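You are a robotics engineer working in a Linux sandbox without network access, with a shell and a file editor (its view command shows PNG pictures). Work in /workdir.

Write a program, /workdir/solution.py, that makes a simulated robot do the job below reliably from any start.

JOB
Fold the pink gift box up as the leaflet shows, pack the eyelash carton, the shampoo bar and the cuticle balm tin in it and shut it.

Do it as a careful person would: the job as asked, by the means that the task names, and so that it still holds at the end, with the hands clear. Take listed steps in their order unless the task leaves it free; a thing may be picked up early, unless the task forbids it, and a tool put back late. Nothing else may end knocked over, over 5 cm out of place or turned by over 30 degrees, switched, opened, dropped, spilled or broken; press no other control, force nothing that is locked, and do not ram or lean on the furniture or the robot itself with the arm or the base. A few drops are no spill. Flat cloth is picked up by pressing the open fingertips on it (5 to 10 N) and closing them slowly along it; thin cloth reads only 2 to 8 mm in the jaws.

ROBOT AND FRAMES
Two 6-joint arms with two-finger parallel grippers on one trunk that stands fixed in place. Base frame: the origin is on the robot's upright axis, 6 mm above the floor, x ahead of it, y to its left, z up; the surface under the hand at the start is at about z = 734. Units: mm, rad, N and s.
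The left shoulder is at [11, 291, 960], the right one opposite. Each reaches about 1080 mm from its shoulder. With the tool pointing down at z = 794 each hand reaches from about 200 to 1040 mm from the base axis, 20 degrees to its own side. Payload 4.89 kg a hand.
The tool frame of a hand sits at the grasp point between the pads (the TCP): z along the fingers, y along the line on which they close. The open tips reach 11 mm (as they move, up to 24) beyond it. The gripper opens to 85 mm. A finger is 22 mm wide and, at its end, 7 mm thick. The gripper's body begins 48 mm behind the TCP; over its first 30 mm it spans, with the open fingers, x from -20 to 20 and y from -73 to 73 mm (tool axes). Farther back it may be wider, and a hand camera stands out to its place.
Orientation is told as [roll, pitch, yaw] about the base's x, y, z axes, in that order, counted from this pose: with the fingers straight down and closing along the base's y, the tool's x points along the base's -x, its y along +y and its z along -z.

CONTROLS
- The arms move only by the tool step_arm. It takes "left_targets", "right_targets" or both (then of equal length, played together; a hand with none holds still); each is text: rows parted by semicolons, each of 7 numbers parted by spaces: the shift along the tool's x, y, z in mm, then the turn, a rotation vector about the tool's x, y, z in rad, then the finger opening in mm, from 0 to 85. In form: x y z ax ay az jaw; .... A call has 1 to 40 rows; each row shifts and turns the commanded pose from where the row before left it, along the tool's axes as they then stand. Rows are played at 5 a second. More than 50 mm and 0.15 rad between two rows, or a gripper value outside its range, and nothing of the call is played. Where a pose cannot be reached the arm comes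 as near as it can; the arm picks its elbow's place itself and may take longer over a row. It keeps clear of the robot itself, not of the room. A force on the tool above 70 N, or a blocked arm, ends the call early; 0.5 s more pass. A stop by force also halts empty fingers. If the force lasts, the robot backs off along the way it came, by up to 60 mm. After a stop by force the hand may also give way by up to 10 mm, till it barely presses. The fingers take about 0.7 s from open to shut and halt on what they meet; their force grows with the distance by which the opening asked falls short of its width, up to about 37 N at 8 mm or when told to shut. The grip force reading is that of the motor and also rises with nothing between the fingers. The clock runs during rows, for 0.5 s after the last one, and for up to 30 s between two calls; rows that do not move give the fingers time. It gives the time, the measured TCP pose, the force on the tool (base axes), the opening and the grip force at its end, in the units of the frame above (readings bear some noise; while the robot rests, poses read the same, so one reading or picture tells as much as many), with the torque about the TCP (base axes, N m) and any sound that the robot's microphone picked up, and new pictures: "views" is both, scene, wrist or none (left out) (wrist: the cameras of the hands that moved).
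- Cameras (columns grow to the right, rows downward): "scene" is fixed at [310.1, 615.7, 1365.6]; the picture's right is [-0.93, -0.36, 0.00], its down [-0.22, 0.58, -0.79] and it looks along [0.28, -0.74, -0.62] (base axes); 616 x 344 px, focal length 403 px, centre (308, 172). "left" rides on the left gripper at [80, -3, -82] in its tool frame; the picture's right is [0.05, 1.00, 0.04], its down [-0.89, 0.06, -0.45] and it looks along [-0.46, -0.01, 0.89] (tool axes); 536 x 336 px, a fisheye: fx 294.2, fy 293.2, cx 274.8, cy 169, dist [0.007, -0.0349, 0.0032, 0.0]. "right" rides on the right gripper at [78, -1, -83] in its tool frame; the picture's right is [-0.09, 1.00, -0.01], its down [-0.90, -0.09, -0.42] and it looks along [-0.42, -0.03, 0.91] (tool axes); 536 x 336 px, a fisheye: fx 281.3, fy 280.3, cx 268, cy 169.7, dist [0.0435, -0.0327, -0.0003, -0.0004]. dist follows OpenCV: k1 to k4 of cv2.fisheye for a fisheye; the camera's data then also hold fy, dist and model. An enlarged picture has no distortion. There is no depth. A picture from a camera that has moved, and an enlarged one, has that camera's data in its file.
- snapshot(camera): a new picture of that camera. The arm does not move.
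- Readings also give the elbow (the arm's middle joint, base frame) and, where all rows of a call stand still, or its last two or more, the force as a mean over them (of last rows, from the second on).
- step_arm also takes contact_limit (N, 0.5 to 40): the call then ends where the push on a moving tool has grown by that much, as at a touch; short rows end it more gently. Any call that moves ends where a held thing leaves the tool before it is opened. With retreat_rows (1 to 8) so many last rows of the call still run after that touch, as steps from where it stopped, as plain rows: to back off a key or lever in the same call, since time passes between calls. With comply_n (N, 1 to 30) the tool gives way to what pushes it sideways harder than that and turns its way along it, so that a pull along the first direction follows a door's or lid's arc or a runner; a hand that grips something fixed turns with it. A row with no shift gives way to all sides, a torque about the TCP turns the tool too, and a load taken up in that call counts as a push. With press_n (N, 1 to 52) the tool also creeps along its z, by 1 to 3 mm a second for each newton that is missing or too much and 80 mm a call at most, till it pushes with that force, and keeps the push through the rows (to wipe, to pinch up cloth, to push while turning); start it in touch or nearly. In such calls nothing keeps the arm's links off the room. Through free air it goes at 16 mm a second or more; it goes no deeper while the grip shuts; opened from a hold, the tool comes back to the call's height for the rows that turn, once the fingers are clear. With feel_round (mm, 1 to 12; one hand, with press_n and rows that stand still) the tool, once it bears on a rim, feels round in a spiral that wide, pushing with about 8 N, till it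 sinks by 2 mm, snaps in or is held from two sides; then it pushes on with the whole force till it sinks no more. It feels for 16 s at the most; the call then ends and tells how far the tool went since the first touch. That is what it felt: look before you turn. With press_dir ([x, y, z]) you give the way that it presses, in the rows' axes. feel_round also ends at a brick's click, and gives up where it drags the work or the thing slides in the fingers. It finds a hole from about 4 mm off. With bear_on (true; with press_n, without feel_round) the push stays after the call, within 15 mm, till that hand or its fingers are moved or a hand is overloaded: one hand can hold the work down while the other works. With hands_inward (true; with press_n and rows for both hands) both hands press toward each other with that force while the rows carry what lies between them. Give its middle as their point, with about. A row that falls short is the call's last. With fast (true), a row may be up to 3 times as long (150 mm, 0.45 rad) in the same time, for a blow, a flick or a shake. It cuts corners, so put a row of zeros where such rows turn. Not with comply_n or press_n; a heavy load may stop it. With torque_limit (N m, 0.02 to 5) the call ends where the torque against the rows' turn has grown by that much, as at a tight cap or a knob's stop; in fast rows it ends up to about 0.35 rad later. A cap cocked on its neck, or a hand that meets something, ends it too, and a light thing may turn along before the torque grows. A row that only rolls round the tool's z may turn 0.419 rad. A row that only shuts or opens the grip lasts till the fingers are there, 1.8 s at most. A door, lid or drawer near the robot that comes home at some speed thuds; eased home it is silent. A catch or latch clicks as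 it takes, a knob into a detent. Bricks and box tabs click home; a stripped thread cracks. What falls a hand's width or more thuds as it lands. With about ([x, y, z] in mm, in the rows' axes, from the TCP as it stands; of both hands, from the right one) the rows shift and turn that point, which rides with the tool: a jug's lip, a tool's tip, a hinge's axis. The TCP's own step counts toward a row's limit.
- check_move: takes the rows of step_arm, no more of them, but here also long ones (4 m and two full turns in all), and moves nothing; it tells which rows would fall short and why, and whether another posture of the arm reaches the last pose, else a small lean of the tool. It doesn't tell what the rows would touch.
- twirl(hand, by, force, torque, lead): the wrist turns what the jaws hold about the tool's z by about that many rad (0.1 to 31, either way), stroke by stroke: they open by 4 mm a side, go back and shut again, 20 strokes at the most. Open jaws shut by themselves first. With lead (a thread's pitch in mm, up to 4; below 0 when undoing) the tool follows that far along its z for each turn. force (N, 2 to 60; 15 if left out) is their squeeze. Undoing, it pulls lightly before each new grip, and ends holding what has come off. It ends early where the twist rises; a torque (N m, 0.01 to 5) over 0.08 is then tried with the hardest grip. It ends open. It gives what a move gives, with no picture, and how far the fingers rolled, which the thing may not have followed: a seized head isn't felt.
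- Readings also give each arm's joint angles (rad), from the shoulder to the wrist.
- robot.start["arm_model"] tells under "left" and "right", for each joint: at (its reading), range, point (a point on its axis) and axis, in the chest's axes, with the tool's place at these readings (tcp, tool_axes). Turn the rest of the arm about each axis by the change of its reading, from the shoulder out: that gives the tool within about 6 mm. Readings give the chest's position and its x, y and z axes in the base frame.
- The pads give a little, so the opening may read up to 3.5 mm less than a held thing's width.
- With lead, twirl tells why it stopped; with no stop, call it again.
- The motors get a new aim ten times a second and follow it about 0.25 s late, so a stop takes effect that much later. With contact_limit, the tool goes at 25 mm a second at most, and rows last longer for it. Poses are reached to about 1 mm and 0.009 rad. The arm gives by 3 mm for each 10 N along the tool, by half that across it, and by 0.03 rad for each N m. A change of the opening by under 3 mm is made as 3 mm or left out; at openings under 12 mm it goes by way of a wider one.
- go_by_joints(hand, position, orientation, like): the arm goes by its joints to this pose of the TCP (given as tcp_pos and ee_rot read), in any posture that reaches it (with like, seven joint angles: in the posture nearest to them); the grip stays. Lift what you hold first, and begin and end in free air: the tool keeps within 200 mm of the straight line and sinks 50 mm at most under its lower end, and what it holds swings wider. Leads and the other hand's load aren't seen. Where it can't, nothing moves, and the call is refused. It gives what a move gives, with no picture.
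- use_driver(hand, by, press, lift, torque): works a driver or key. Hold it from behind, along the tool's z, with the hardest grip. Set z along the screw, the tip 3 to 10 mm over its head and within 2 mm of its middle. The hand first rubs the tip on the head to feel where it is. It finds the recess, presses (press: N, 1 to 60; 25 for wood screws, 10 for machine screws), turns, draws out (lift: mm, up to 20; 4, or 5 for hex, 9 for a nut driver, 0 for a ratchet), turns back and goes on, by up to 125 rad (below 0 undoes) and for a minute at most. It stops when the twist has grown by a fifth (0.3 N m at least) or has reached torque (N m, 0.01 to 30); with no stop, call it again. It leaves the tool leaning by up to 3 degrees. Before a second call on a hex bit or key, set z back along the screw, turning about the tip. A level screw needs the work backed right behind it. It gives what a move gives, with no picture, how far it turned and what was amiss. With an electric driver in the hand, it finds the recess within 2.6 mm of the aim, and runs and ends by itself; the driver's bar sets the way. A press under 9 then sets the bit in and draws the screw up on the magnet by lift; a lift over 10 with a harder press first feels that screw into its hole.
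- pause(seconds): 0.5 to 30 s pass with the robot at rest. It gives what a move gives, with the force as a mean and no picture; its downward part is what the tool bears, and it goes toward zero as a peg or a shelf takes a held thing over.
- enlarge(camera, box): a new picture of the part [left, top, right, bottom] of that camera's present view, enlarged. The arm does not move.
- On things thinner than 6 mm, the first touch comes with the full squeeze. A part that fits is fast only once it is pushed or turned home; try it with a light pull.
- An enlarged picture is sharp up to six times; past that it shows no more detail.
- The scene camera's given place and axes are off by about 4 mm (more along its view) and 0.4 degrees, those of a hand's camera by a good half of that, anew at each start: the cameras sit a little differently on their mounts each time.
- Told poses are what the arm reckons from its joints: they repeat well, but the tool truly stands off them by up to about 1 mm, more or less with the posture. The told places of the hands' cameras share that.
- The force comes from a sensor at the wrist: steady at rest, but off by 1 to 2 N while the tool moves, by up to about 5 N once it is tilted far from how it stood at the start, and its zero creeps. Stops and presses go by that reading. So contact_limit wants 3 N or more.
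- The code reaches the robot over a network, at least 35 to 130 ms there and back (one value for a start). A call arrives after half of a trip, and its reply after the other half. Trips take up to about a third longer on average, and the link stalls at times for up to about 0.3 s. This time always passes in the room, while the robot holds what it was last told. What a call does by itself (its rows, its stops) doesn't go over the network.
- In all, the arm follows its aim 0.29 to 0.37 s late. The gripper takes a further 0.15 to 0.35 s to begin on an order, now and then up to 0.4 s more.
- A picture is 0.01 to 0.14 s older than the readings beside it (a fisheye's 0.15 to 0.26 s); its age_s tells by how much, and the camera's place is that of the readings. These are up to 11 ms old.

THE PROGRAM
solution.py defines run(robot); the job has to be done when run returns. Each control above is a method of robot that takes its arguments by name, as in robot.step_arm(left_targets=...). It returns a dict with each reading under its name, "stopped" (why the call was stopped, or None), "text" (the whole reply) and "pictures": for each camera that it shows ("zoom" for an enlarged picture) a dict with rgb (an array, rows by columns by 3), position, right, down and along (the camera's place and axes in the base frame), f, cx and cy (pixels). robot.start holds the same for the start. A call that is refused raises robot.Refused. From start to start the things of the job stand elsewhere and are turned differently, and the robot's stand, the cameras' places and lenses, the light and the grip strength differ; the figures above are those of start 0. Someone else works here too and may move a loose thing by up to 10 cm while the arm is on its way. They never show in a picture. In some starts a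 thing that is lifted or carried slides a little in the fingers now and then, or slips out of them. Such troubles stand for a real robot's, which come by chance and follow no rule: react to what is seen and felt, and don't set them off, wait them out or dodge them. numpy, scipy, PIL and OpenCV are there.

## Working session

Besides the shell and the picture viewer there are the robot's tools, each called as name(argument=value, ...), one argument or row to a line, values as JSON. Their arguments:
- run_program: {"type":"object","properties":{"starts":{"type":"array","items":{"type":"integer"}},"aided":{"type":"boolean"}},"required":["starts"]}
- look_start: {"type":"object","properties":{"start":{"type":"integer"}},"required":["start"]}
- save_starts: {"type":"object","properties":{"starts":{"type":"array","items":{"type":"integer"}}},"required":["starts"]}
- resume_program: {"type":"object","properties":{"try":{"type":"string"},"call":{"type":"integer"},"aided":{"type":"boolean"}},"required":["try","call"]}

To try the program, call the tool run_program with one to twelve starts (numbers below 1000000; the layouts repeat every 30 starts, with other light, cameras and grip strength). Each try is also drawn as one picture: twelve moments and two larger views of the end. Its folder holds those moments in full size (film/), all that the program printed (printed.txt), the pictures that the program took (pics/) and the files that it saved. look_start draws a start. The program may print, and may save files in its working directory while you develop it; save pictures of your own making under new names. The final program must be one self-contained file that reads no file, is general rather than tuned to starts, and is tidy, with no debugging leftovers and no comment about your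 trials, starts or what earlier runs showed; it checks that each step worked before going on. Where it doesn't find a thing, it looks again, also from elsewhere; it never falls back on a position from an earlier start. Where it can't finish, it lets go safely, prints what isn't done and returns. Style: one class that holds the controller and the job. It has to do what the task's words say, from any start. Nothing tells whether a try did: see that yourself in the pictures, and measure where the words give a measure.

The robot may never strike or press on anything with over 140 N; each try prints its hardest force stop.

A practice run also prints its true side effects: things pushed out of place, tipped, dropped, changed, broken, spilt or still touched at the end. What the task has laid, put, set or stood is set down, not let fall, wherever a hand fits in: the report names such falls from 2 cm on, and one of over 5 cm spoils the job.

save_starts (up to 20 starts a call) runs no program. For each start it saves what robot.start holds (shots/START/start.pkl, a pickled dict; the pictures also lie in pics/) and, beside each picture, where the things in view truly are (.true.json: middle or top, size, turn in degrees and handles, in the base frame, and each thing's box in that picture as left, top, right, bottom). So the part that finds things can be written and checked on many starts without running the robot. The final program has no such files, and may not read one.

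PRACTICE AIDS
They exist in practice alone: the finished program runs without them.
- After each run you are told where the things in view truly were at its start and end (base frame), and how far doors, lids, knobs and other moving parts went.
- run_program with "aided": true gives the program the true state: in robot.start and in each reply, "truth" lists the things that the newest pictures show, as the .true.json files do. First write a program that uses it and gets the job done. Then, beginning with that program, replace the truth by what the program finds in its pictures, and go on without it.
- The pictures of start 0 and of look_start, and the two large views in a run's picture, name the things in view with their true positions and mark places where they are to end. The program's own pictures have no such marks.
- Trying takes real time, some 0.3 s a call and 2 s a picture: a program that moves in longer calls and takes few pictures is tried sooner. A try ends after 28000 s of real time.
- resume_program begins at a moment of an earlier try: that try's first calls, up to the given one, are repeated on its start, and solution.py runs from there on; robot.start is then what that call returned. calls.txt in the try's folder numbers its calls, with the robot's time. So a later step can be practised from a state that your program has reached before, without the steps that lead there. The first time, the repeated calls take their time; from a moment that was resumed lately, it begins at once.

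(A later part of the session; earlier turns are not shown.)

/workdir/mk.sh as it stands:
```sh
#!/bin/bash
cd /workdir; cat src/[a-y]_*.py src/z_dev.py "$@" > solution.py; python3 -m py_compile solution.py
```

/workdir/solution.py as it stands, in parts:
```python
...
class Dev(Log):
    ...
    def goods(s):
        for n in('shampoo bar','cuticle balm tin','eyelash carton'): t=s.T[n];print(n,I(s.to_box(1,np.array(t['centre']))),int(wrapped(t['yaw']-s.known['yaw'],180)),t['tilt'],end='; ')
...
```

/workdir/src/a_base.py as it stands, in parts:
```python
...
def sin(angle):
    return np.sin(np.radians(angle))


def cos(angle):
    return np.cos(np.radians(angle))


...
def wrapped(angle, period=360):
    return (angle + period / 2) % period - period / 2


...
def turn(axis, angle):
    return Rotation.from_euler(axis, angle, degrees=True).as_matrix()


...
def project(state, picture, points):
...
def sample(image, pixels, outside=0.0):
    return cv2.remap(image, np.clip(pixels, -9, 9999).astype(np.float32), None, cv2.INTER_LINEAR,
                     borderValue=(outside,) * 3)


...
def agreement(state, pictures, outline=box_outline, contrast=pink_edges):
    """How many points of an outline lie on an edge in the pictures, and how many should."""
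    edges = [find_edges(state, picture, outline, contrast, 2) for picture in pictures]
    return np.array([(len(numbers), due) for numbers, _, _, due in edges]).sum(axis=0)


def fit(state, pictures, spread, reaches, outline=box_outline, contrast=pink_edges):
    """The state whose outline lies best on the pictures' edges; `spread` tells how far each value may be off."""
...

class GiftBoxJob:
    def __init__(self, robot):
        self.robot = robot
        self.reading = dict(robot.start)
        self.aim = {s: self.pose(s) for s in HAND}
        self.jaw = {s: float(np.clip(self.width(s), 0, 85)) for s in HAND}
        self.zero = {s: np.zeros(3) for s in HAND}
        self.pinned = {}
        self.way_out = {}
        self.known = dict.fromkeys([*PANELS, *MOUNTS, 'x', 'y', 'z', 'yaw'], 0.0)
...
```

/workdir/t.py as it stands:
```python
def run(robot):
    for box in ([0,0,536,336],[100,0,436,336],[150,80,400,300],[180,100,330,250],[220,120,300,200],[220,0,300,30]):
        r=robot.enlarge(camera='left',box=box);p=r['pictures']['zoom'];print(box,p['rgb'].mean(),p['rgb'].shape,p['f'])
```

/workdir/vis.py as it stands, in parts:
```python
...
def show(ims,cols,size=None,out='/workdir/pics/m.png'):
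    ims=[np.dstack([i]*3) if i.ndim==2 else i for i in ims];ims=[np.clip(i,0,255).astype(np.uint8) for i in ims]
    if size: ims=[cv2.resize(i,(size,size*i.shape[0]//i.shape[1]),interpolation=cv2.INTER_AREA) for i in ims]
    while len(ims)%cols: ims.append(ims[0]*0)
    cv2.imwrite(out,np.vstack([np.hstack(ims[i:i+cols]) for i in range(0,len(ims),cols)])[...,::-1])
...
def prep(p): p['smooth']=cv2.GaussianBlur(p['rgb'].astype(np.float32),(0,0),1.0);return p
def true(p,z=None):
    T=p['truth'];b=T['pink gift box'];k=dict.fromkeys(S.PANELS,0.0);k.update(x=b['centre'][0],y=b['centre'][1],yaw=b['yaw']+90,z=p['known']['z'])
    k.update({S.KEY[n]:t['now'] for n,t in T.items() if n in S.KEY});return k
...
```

View /workdir/pics/m.png

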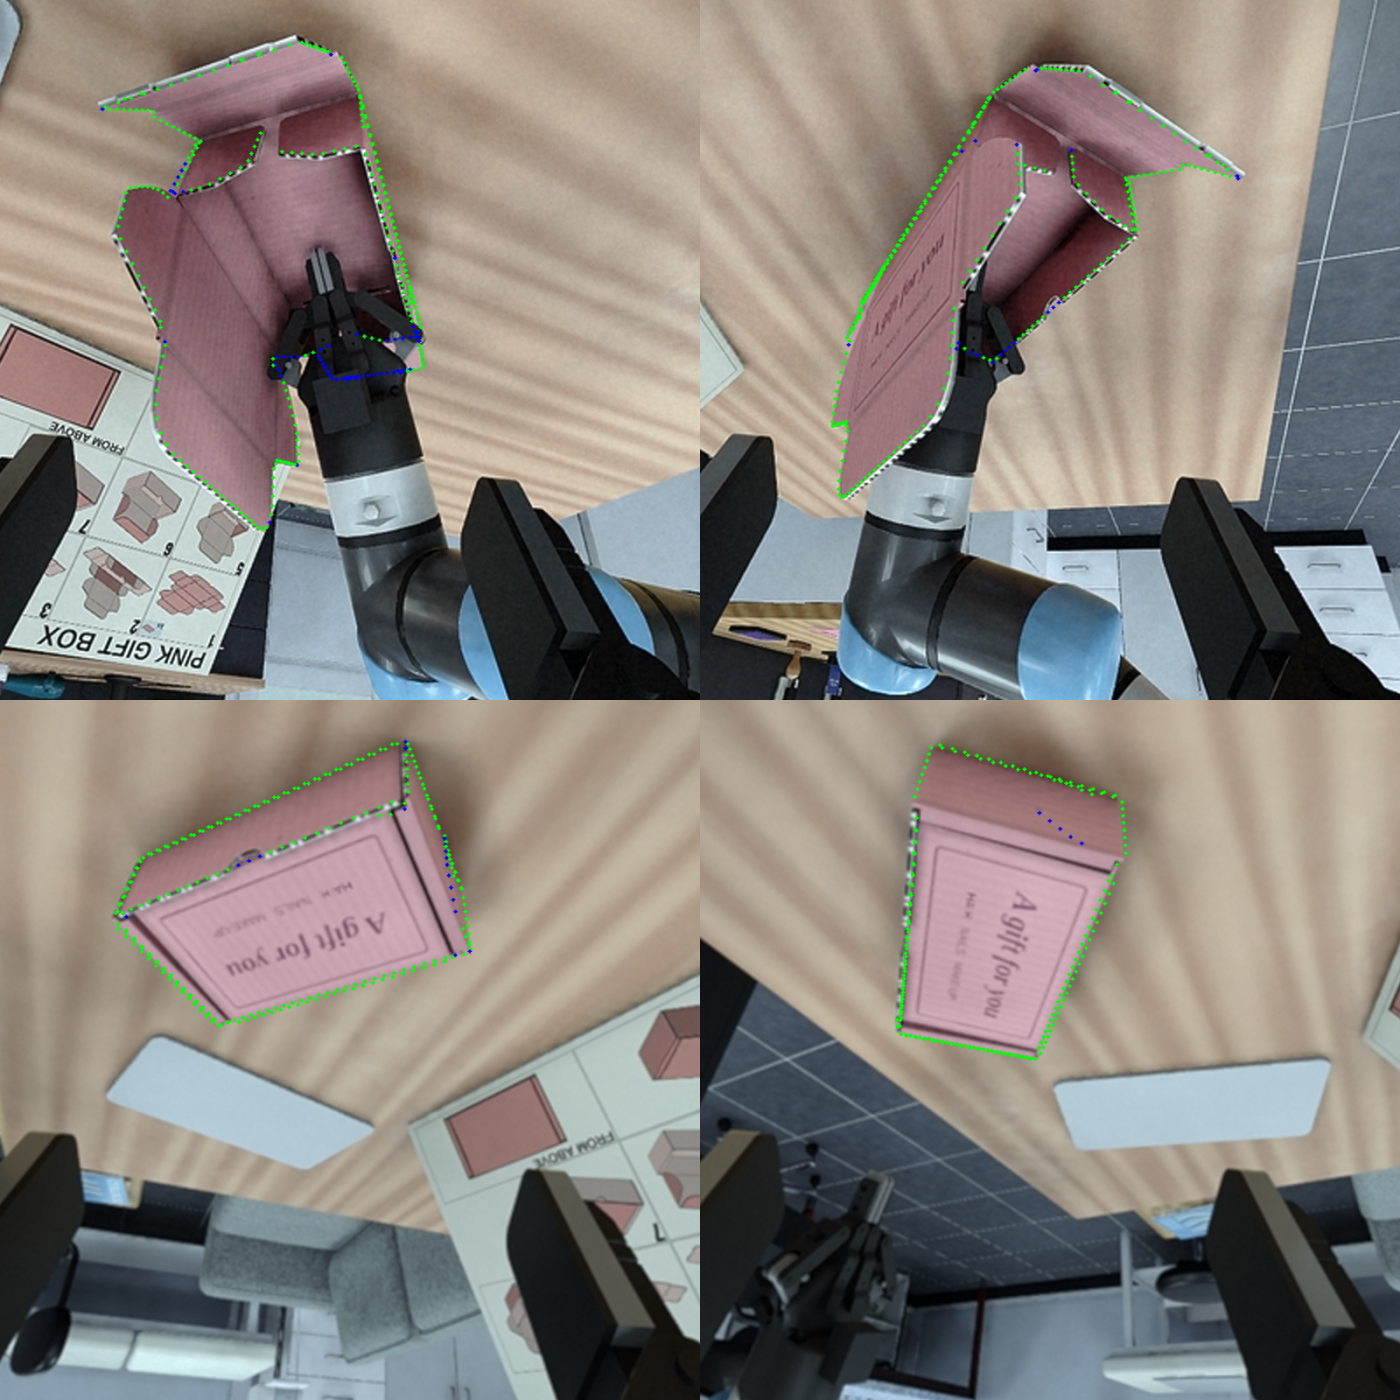

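```bash
cd /workdir; cat > e9.py <<'E'
import pickle,vis,sys
ims=[]
for r in ('042_start2','042_start5','038_start12','038_start14'):
    A=vis.run(r);G=[p for p in A if isinstance(p['tag'],str) and p['tag']!='blank']
    ims+=[G[i]['rgb'] for i in (0,1,2,5,8)]
print({n:t for n,t in G[0]['truth'].items() if n in('shampoo bar','cuticle balm tin','eyelash carton','gift goods board')})
vis.show(ims,5,330)
E
python3 e9.py
```

```text
{'eyelash carton': {'name': 'eyelash carton', 'centre': [746.0, -60.0, 751.0], 'size': [104.0, 50.0, 15.0], 'yaw': 71.0, 'tilt': 0, 'foot_top_z': [743.0, 758.0]}, 'shampoo bar': {'name': 'shampoo bar', 'centre': [685.0, -33.0, 752.0], 'size': [66.0, 45.0, 18.0], 'yaw': -120.0, 'tilt': 0, 'foot_top_z': [743.0, 761.0]}, 'cuticle balm tin': {'name': 'cuticle balm tin', 'centre': [606.0, 23.0, 752.0], 'size': [53.0, 53.0, 18.0], 'yaw': 156.0, 'tilt': 0, 'foot_top_z': [743.0, 761.0]}, 'gift goods board': {'name': 'gift goods board', 'centre': [693.0, -14.0, 740.0], 'size': [136.0, 233.0, 6.0], 'yaw': -118.0, 'tilt': 0, 'foot_top_z': [737.0, 743.0]}}
```

View /workdir/pics/m.png

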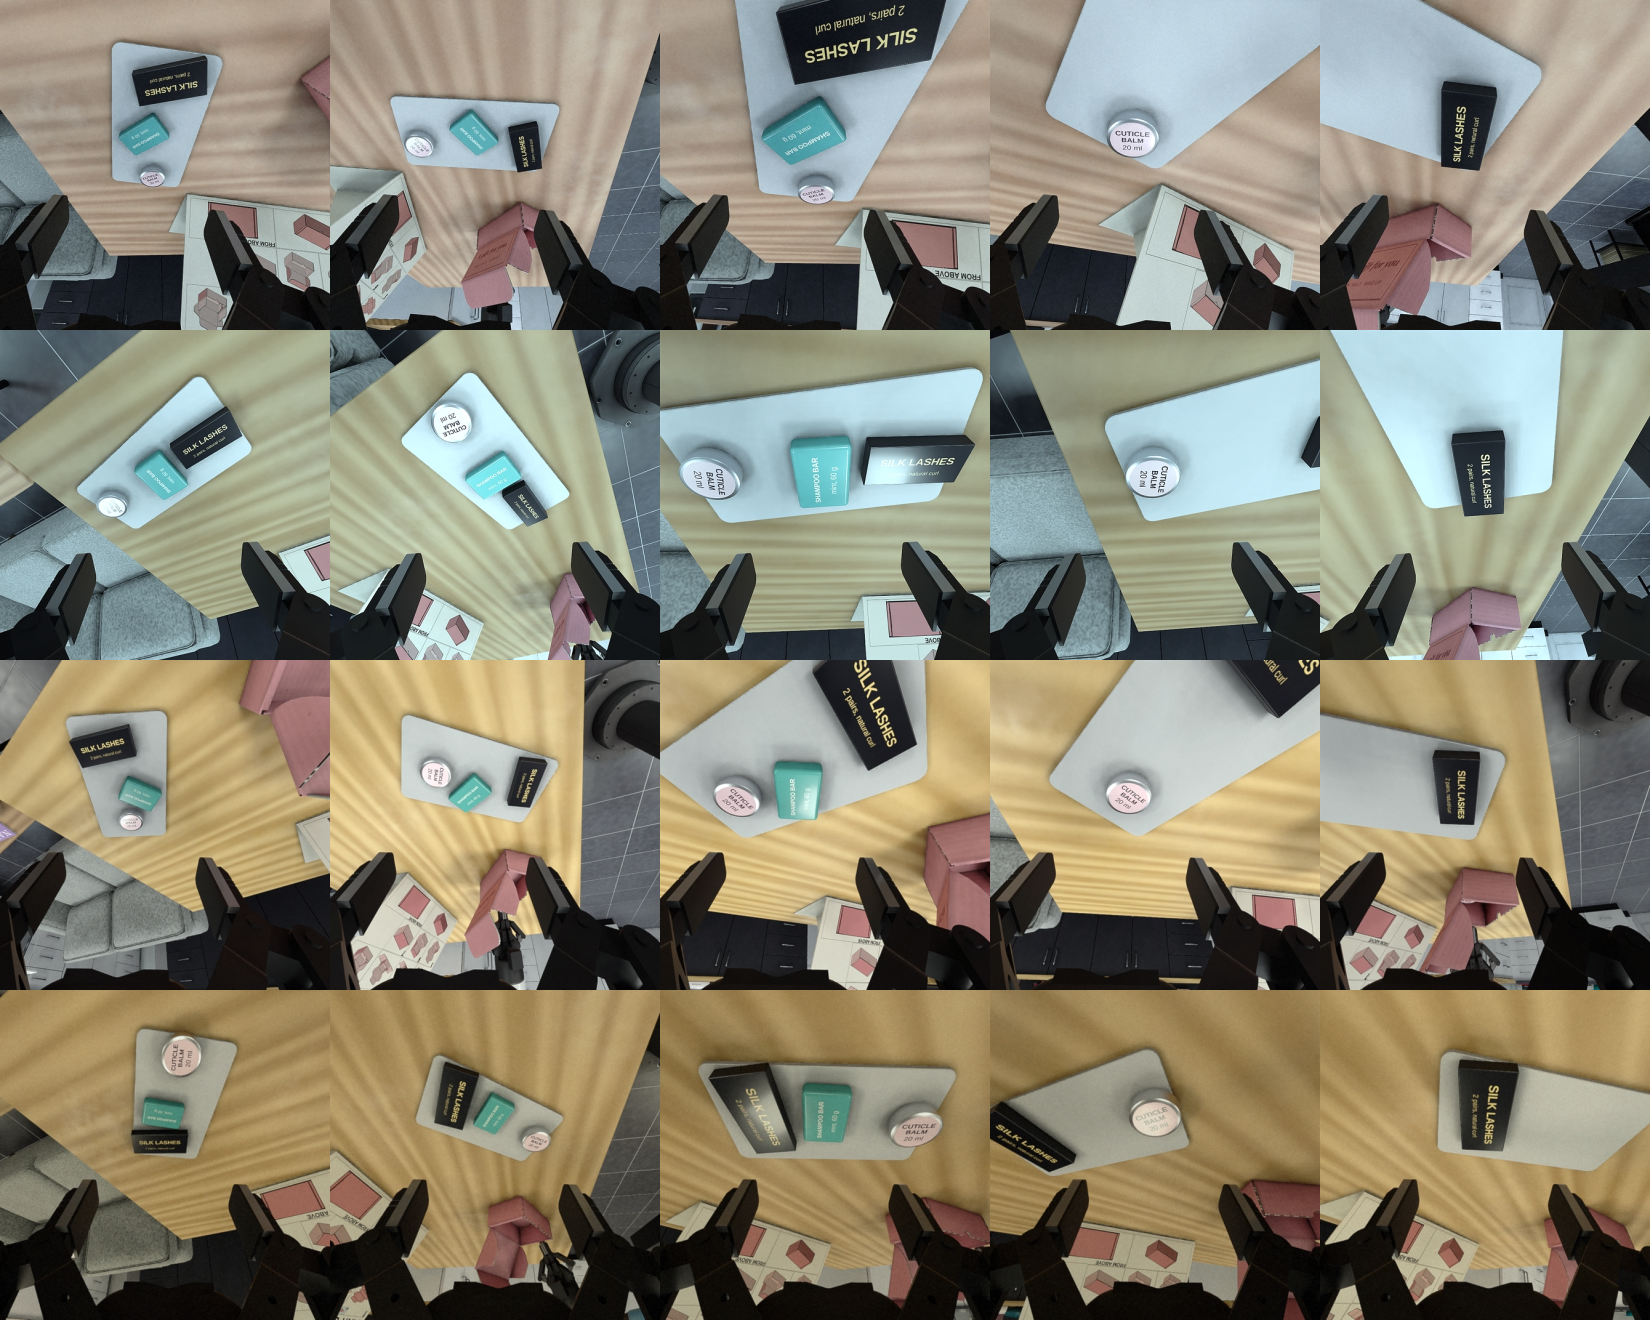

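```bash
cd /workdir && python3 - <<'E'
s=open('src/a_base.py').read()
s=s.replace('''class GiftBoxJob:
''','''def teal(rgb):
    return (rgb[..., 1] - rgb[..., 0] - np.abs(rgb[..., 2] - rgb[..., 1]) / 2) / (rgb.mean(axis=-1) + 25) / 0.35


def dark(rgb):
    return -np.log(rgb.mean(axis=-1) + 25)


BAR, TIN, CARTON = 'shampoo bar', 'cuticle balm tin', 'eyelash carton'
SIZES = {BAR: (70, 48, 19), TIN: (49, 49, 17), CARTON: (96, 46, 16)}
COLOURS = {BAR: teal, TIN: dark, CARTON: dark}


def item_edges(name):
    """The contrast along strips, as pink_edges gives it, for one of the goods."""
    def contrast(rgb):
        slope = -np.gradient(COLOURS[name](rgb.mean(axis=1)), axis=1)
        return np.abs(slope) / 0.015 if name == TIN else slope / 0.04

    return contrast


def item_outline(item, eye, in_sight=False):
    """As box_outline, for a block or a round tin that lies flat."""
    if item['name'] == TIN:
        outward = np.c_[cos(np.arange(40) * 9), sin(np.arange(40) * 9), np.zeros(40)]
        points = outward * item['width'] / 2
    else:
        outward = np.repeat([[1, 0, 0], [0, 1, 0], [-1, 0, 0], [0, -1, 0]], 10, axis=0)
        points = outward + outward[:, [1, 0, 2]] * np.tile(np.linspace(-0.8, 0.8, 10), 4)[:, None]
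        points = points * [item['length'] / 2, item['width'] / 2, 0]
    rot = turn('z', item['heading'])
    points, outward = points @ rot.T + [item['x'], item['y'], item['z']], outward @ rot.T
    points[np.sum(outward * (points - eye), axis=1) > 0, 2] += item['height']
    return (points, np.cross([0, 0, 1], outward), outward, np.ones(40, bool)) if in_sight else points


def edge_directions(image, faint):
    """The direction of the edges in an image, whatever their sign and strength, as two channels."""
    down, right = np.gradient(image)
    return np.dstack([right ** 2 - down ** 2, 2 * right * down]) / (right ** 2 + down ** 2 + faint ** 2)[..., None]


def spot(item, pictures, span):
    """Where within `span` the pictures, laid on the plane of an item's top, are most like it; and how much."""
    line = np.arange(-span - 76, span + 77, 2.0)
    plane = np.dstack(np.meshgrid(line, line, item['height'])) + [item['x'], item['y'], item['z']]
    evidence = 0
    for picture in pictures:
        top = sample(picture['smooth'], project(item, picture, plane), np.nan)
        colour = np.gradient(COLOURS[item['name']](top))
        steps = np.dstack(colour) / (np.hypot(*colour)[..., None] + 0.15)
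        evidence = evidence + np.nan_to_num(np.dstack([edge_directions(dark(top), 0.02), steps])) / len(pictures)
    best, found = -np.inf, item
    grid = np.dstack(np.meshgrid(line[:77] + span, line[:77] + span))
    for heading in [0] if item['name'] == TIN else range(0, 180, 9):
        if item['name'] == TIN:
            beyond = np.linalg.norm(grid, axis=2) - item['width'] / 2 + 2
        else:
            beyond = (np.abs(grid @ turn('z', heading)[:2, :2]) - [item['length'] / 2, item['width'] / 2]).max(axis=2)
        band = np.exp(-(beyond / 4) ** 2)[..., None]
        model = np.dstack([edge_directions(beyond, 0.1), *np.gradient(beyond * -(item['name'] != TIN + ''))
                           ]) if False else np.dstack([edge_directions(beyond, 0.1), *np.gradient(-beyond * (item['name'] != TIN))])
        _, score, _, (x, y) = cv2.minMaxLoc(cv2.matchTemplate(np.float32(evidence), np.float32(model * band / band.sum()),
                                                              cv2.TM_CCORR))
        if score > best:
            best, found = score, {**item, 'x': item['x'] + 2 * x - span, 'y': item['y'] + 2 * y - span, 'heading': heading}
    return found, best


class GiftBoxJob:
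''')
s=s.replace('''np.dstack([edge_directions(beyond, 0.1), *np.gradient(beyond * -(item['name'] != TIN + ''))
                           ]) if False else ''','')
open('src/a_base.py','w').write(s)
E
./mk.sh t.py; cat > e10.py <<'E'
import pickle,numpy as np,cv2,vis,glob,time,sys
import solution as S
def calib(A):
    B=[p for p in A if p['tag']=='blank'];k=vis.true(B[0]);k.update(dict.fromkeys(S.MOUNTS,0.0))
    k=S.fit(k,B,dict(x=20,y=20,z=15,yaw=5),(14,7));return S.fit(k,B,dict(x=20,y=20,z=15,yaw=5,**{})|dict.fromkeys(S.MOUNTS,2.5),(7,4,3))
if __name__=='__main__':
  for r in ('042_start2','042_start5','038_start12','038_start14'):
    A=[vis.prep(p) for p in vis.run(r)];k=calib(A);print(r)
    for name in S.SIZES:
        P=[p for p in A if p['tag']==name];t=P[2]['truth'][name]
        mk=lambda n:{**k,'name':n,'x':t['centre'][0]+31,'y':t['centre'][1]-20,'z':k['z']+6,**dict(zip(('length','width','height'),S.SIZES[n]))}
        t0=time.time();it,sc=S.spot(mk(name),P[:2],220);t0=time.time()-t0
        e=lambda it:np.array([it['x']-t['centre'][0],it['y']-t['centre'][1],it['z']-t['foot_top_z'][0],S.wrapped(it['heading']-t['yaw'],180)*(name!=S.TIN),it['length']-t['size'][0],it['width']-t['size'][1],it['height']-t['size'][2]])
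        f=S.fit(it,P,dict(x=5,y=5,z=3,heading=8,length=5,width=3,height=1.5),(10,6,3),S.item_outline,S.item_edges(name))
        print(' ',name[:7],'%.2f'%sc,e(it)[[0,1,3]],e(f),S.agreement(f,P,S.item_outline,S.item_edges(name)),'absent:',['%.2f'%S.spot(mk(n),P[:2],220)[1] for n in list(S.SIZES)[:list(S.SIZES).index(name)]],'%.2f'%S.spot(mk(name),A[-2:],220)[1],'%.1fs'%t0)
E
OMP_NUM_THREADS=1 python3 e10.py
```

```text
042_start2
  shampoo 1.17 [-1. -2. -1.] [-0.5  0.1 -0.7  0.3 -3.7 -4.4  0.6] [120 120] absent: [] 0.61 0.2s
  cuticle 0.56 [1. 0. 0.] [-0.2 -0.6 -1.6  0.  -3.  -3.   0.4] [112 120] absent: ['0.43'] 0.26 0.0s
  eyelash 1.38 [-1.  0.  4.] [-0.4 -0.4  1.2 -0.4 -0.8 -1.5 -1.2] [120 120] absent: ['0.40', '0.34'] 0.57 0.2s
042_start5
  shampoo 1.00 [-1.  0. -4.] [-1.4  0.9  0.3 -0.6 -4.3 -1.9 -1. ] [120 120] absent: [] 0.49 0.2s
  cuticle 0.59 [-1.  2.  0.] [-2.2  0.9 -2.   0.  -3.  -2.5 -0.6] [115 120] absent: ['0.67'] 0.27 0.0s
  eyelash 1.44 [-3. -2. -1.] [-1.4  0.5  0.1 -0.  -0.7 -0.2 -1.3] [120 120] absent: ['0.68', '0.34'] 0.62 0.2s
038_start12
  shampoo 1.23 [-3.  0.  0.] [-0.7  0.5  1.3  0.3 -3.6 -2.  -1.3] [120 120] absent: [] 0.44 0.2s
  cuticle 0.63 [-1.  0. -0.] [-0.7  0.9 -2.9 -0.  -2.  -3.5  1.3] [109 120] absent: ['0.54'] 0.25 0.0s
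  eyelash 1.25 [-3.  0. -3.] [ 0.2  0.7 -0.   0.6 -1.7 -1.  -0.1] [109 120] absent: ['0.51', '0.35'] 0.42 0.2s
038_start14
  shampoo 1.16 [-1. -4.  3.] [ 0.5 -0.7  1.6 -0.4 -3.4 -1.3 -1.6] [120 120] absent: [] 0.54 0.2s
  cuticle 0.57 [1. 0. 0.] [-0.9 -0.2 -0.1  0.  -4.  -3.2 -0.6] [110 120] absent: ['0.60'] 0.29 0.0s
  eyelash 1.31 [1. 2. 1.] [ 0.1 -0.5  0.  -0.4 -2.4 -1.9  0.4] [110 120] absent: ['0.62', '0.25'] 0.52 0.2s
```

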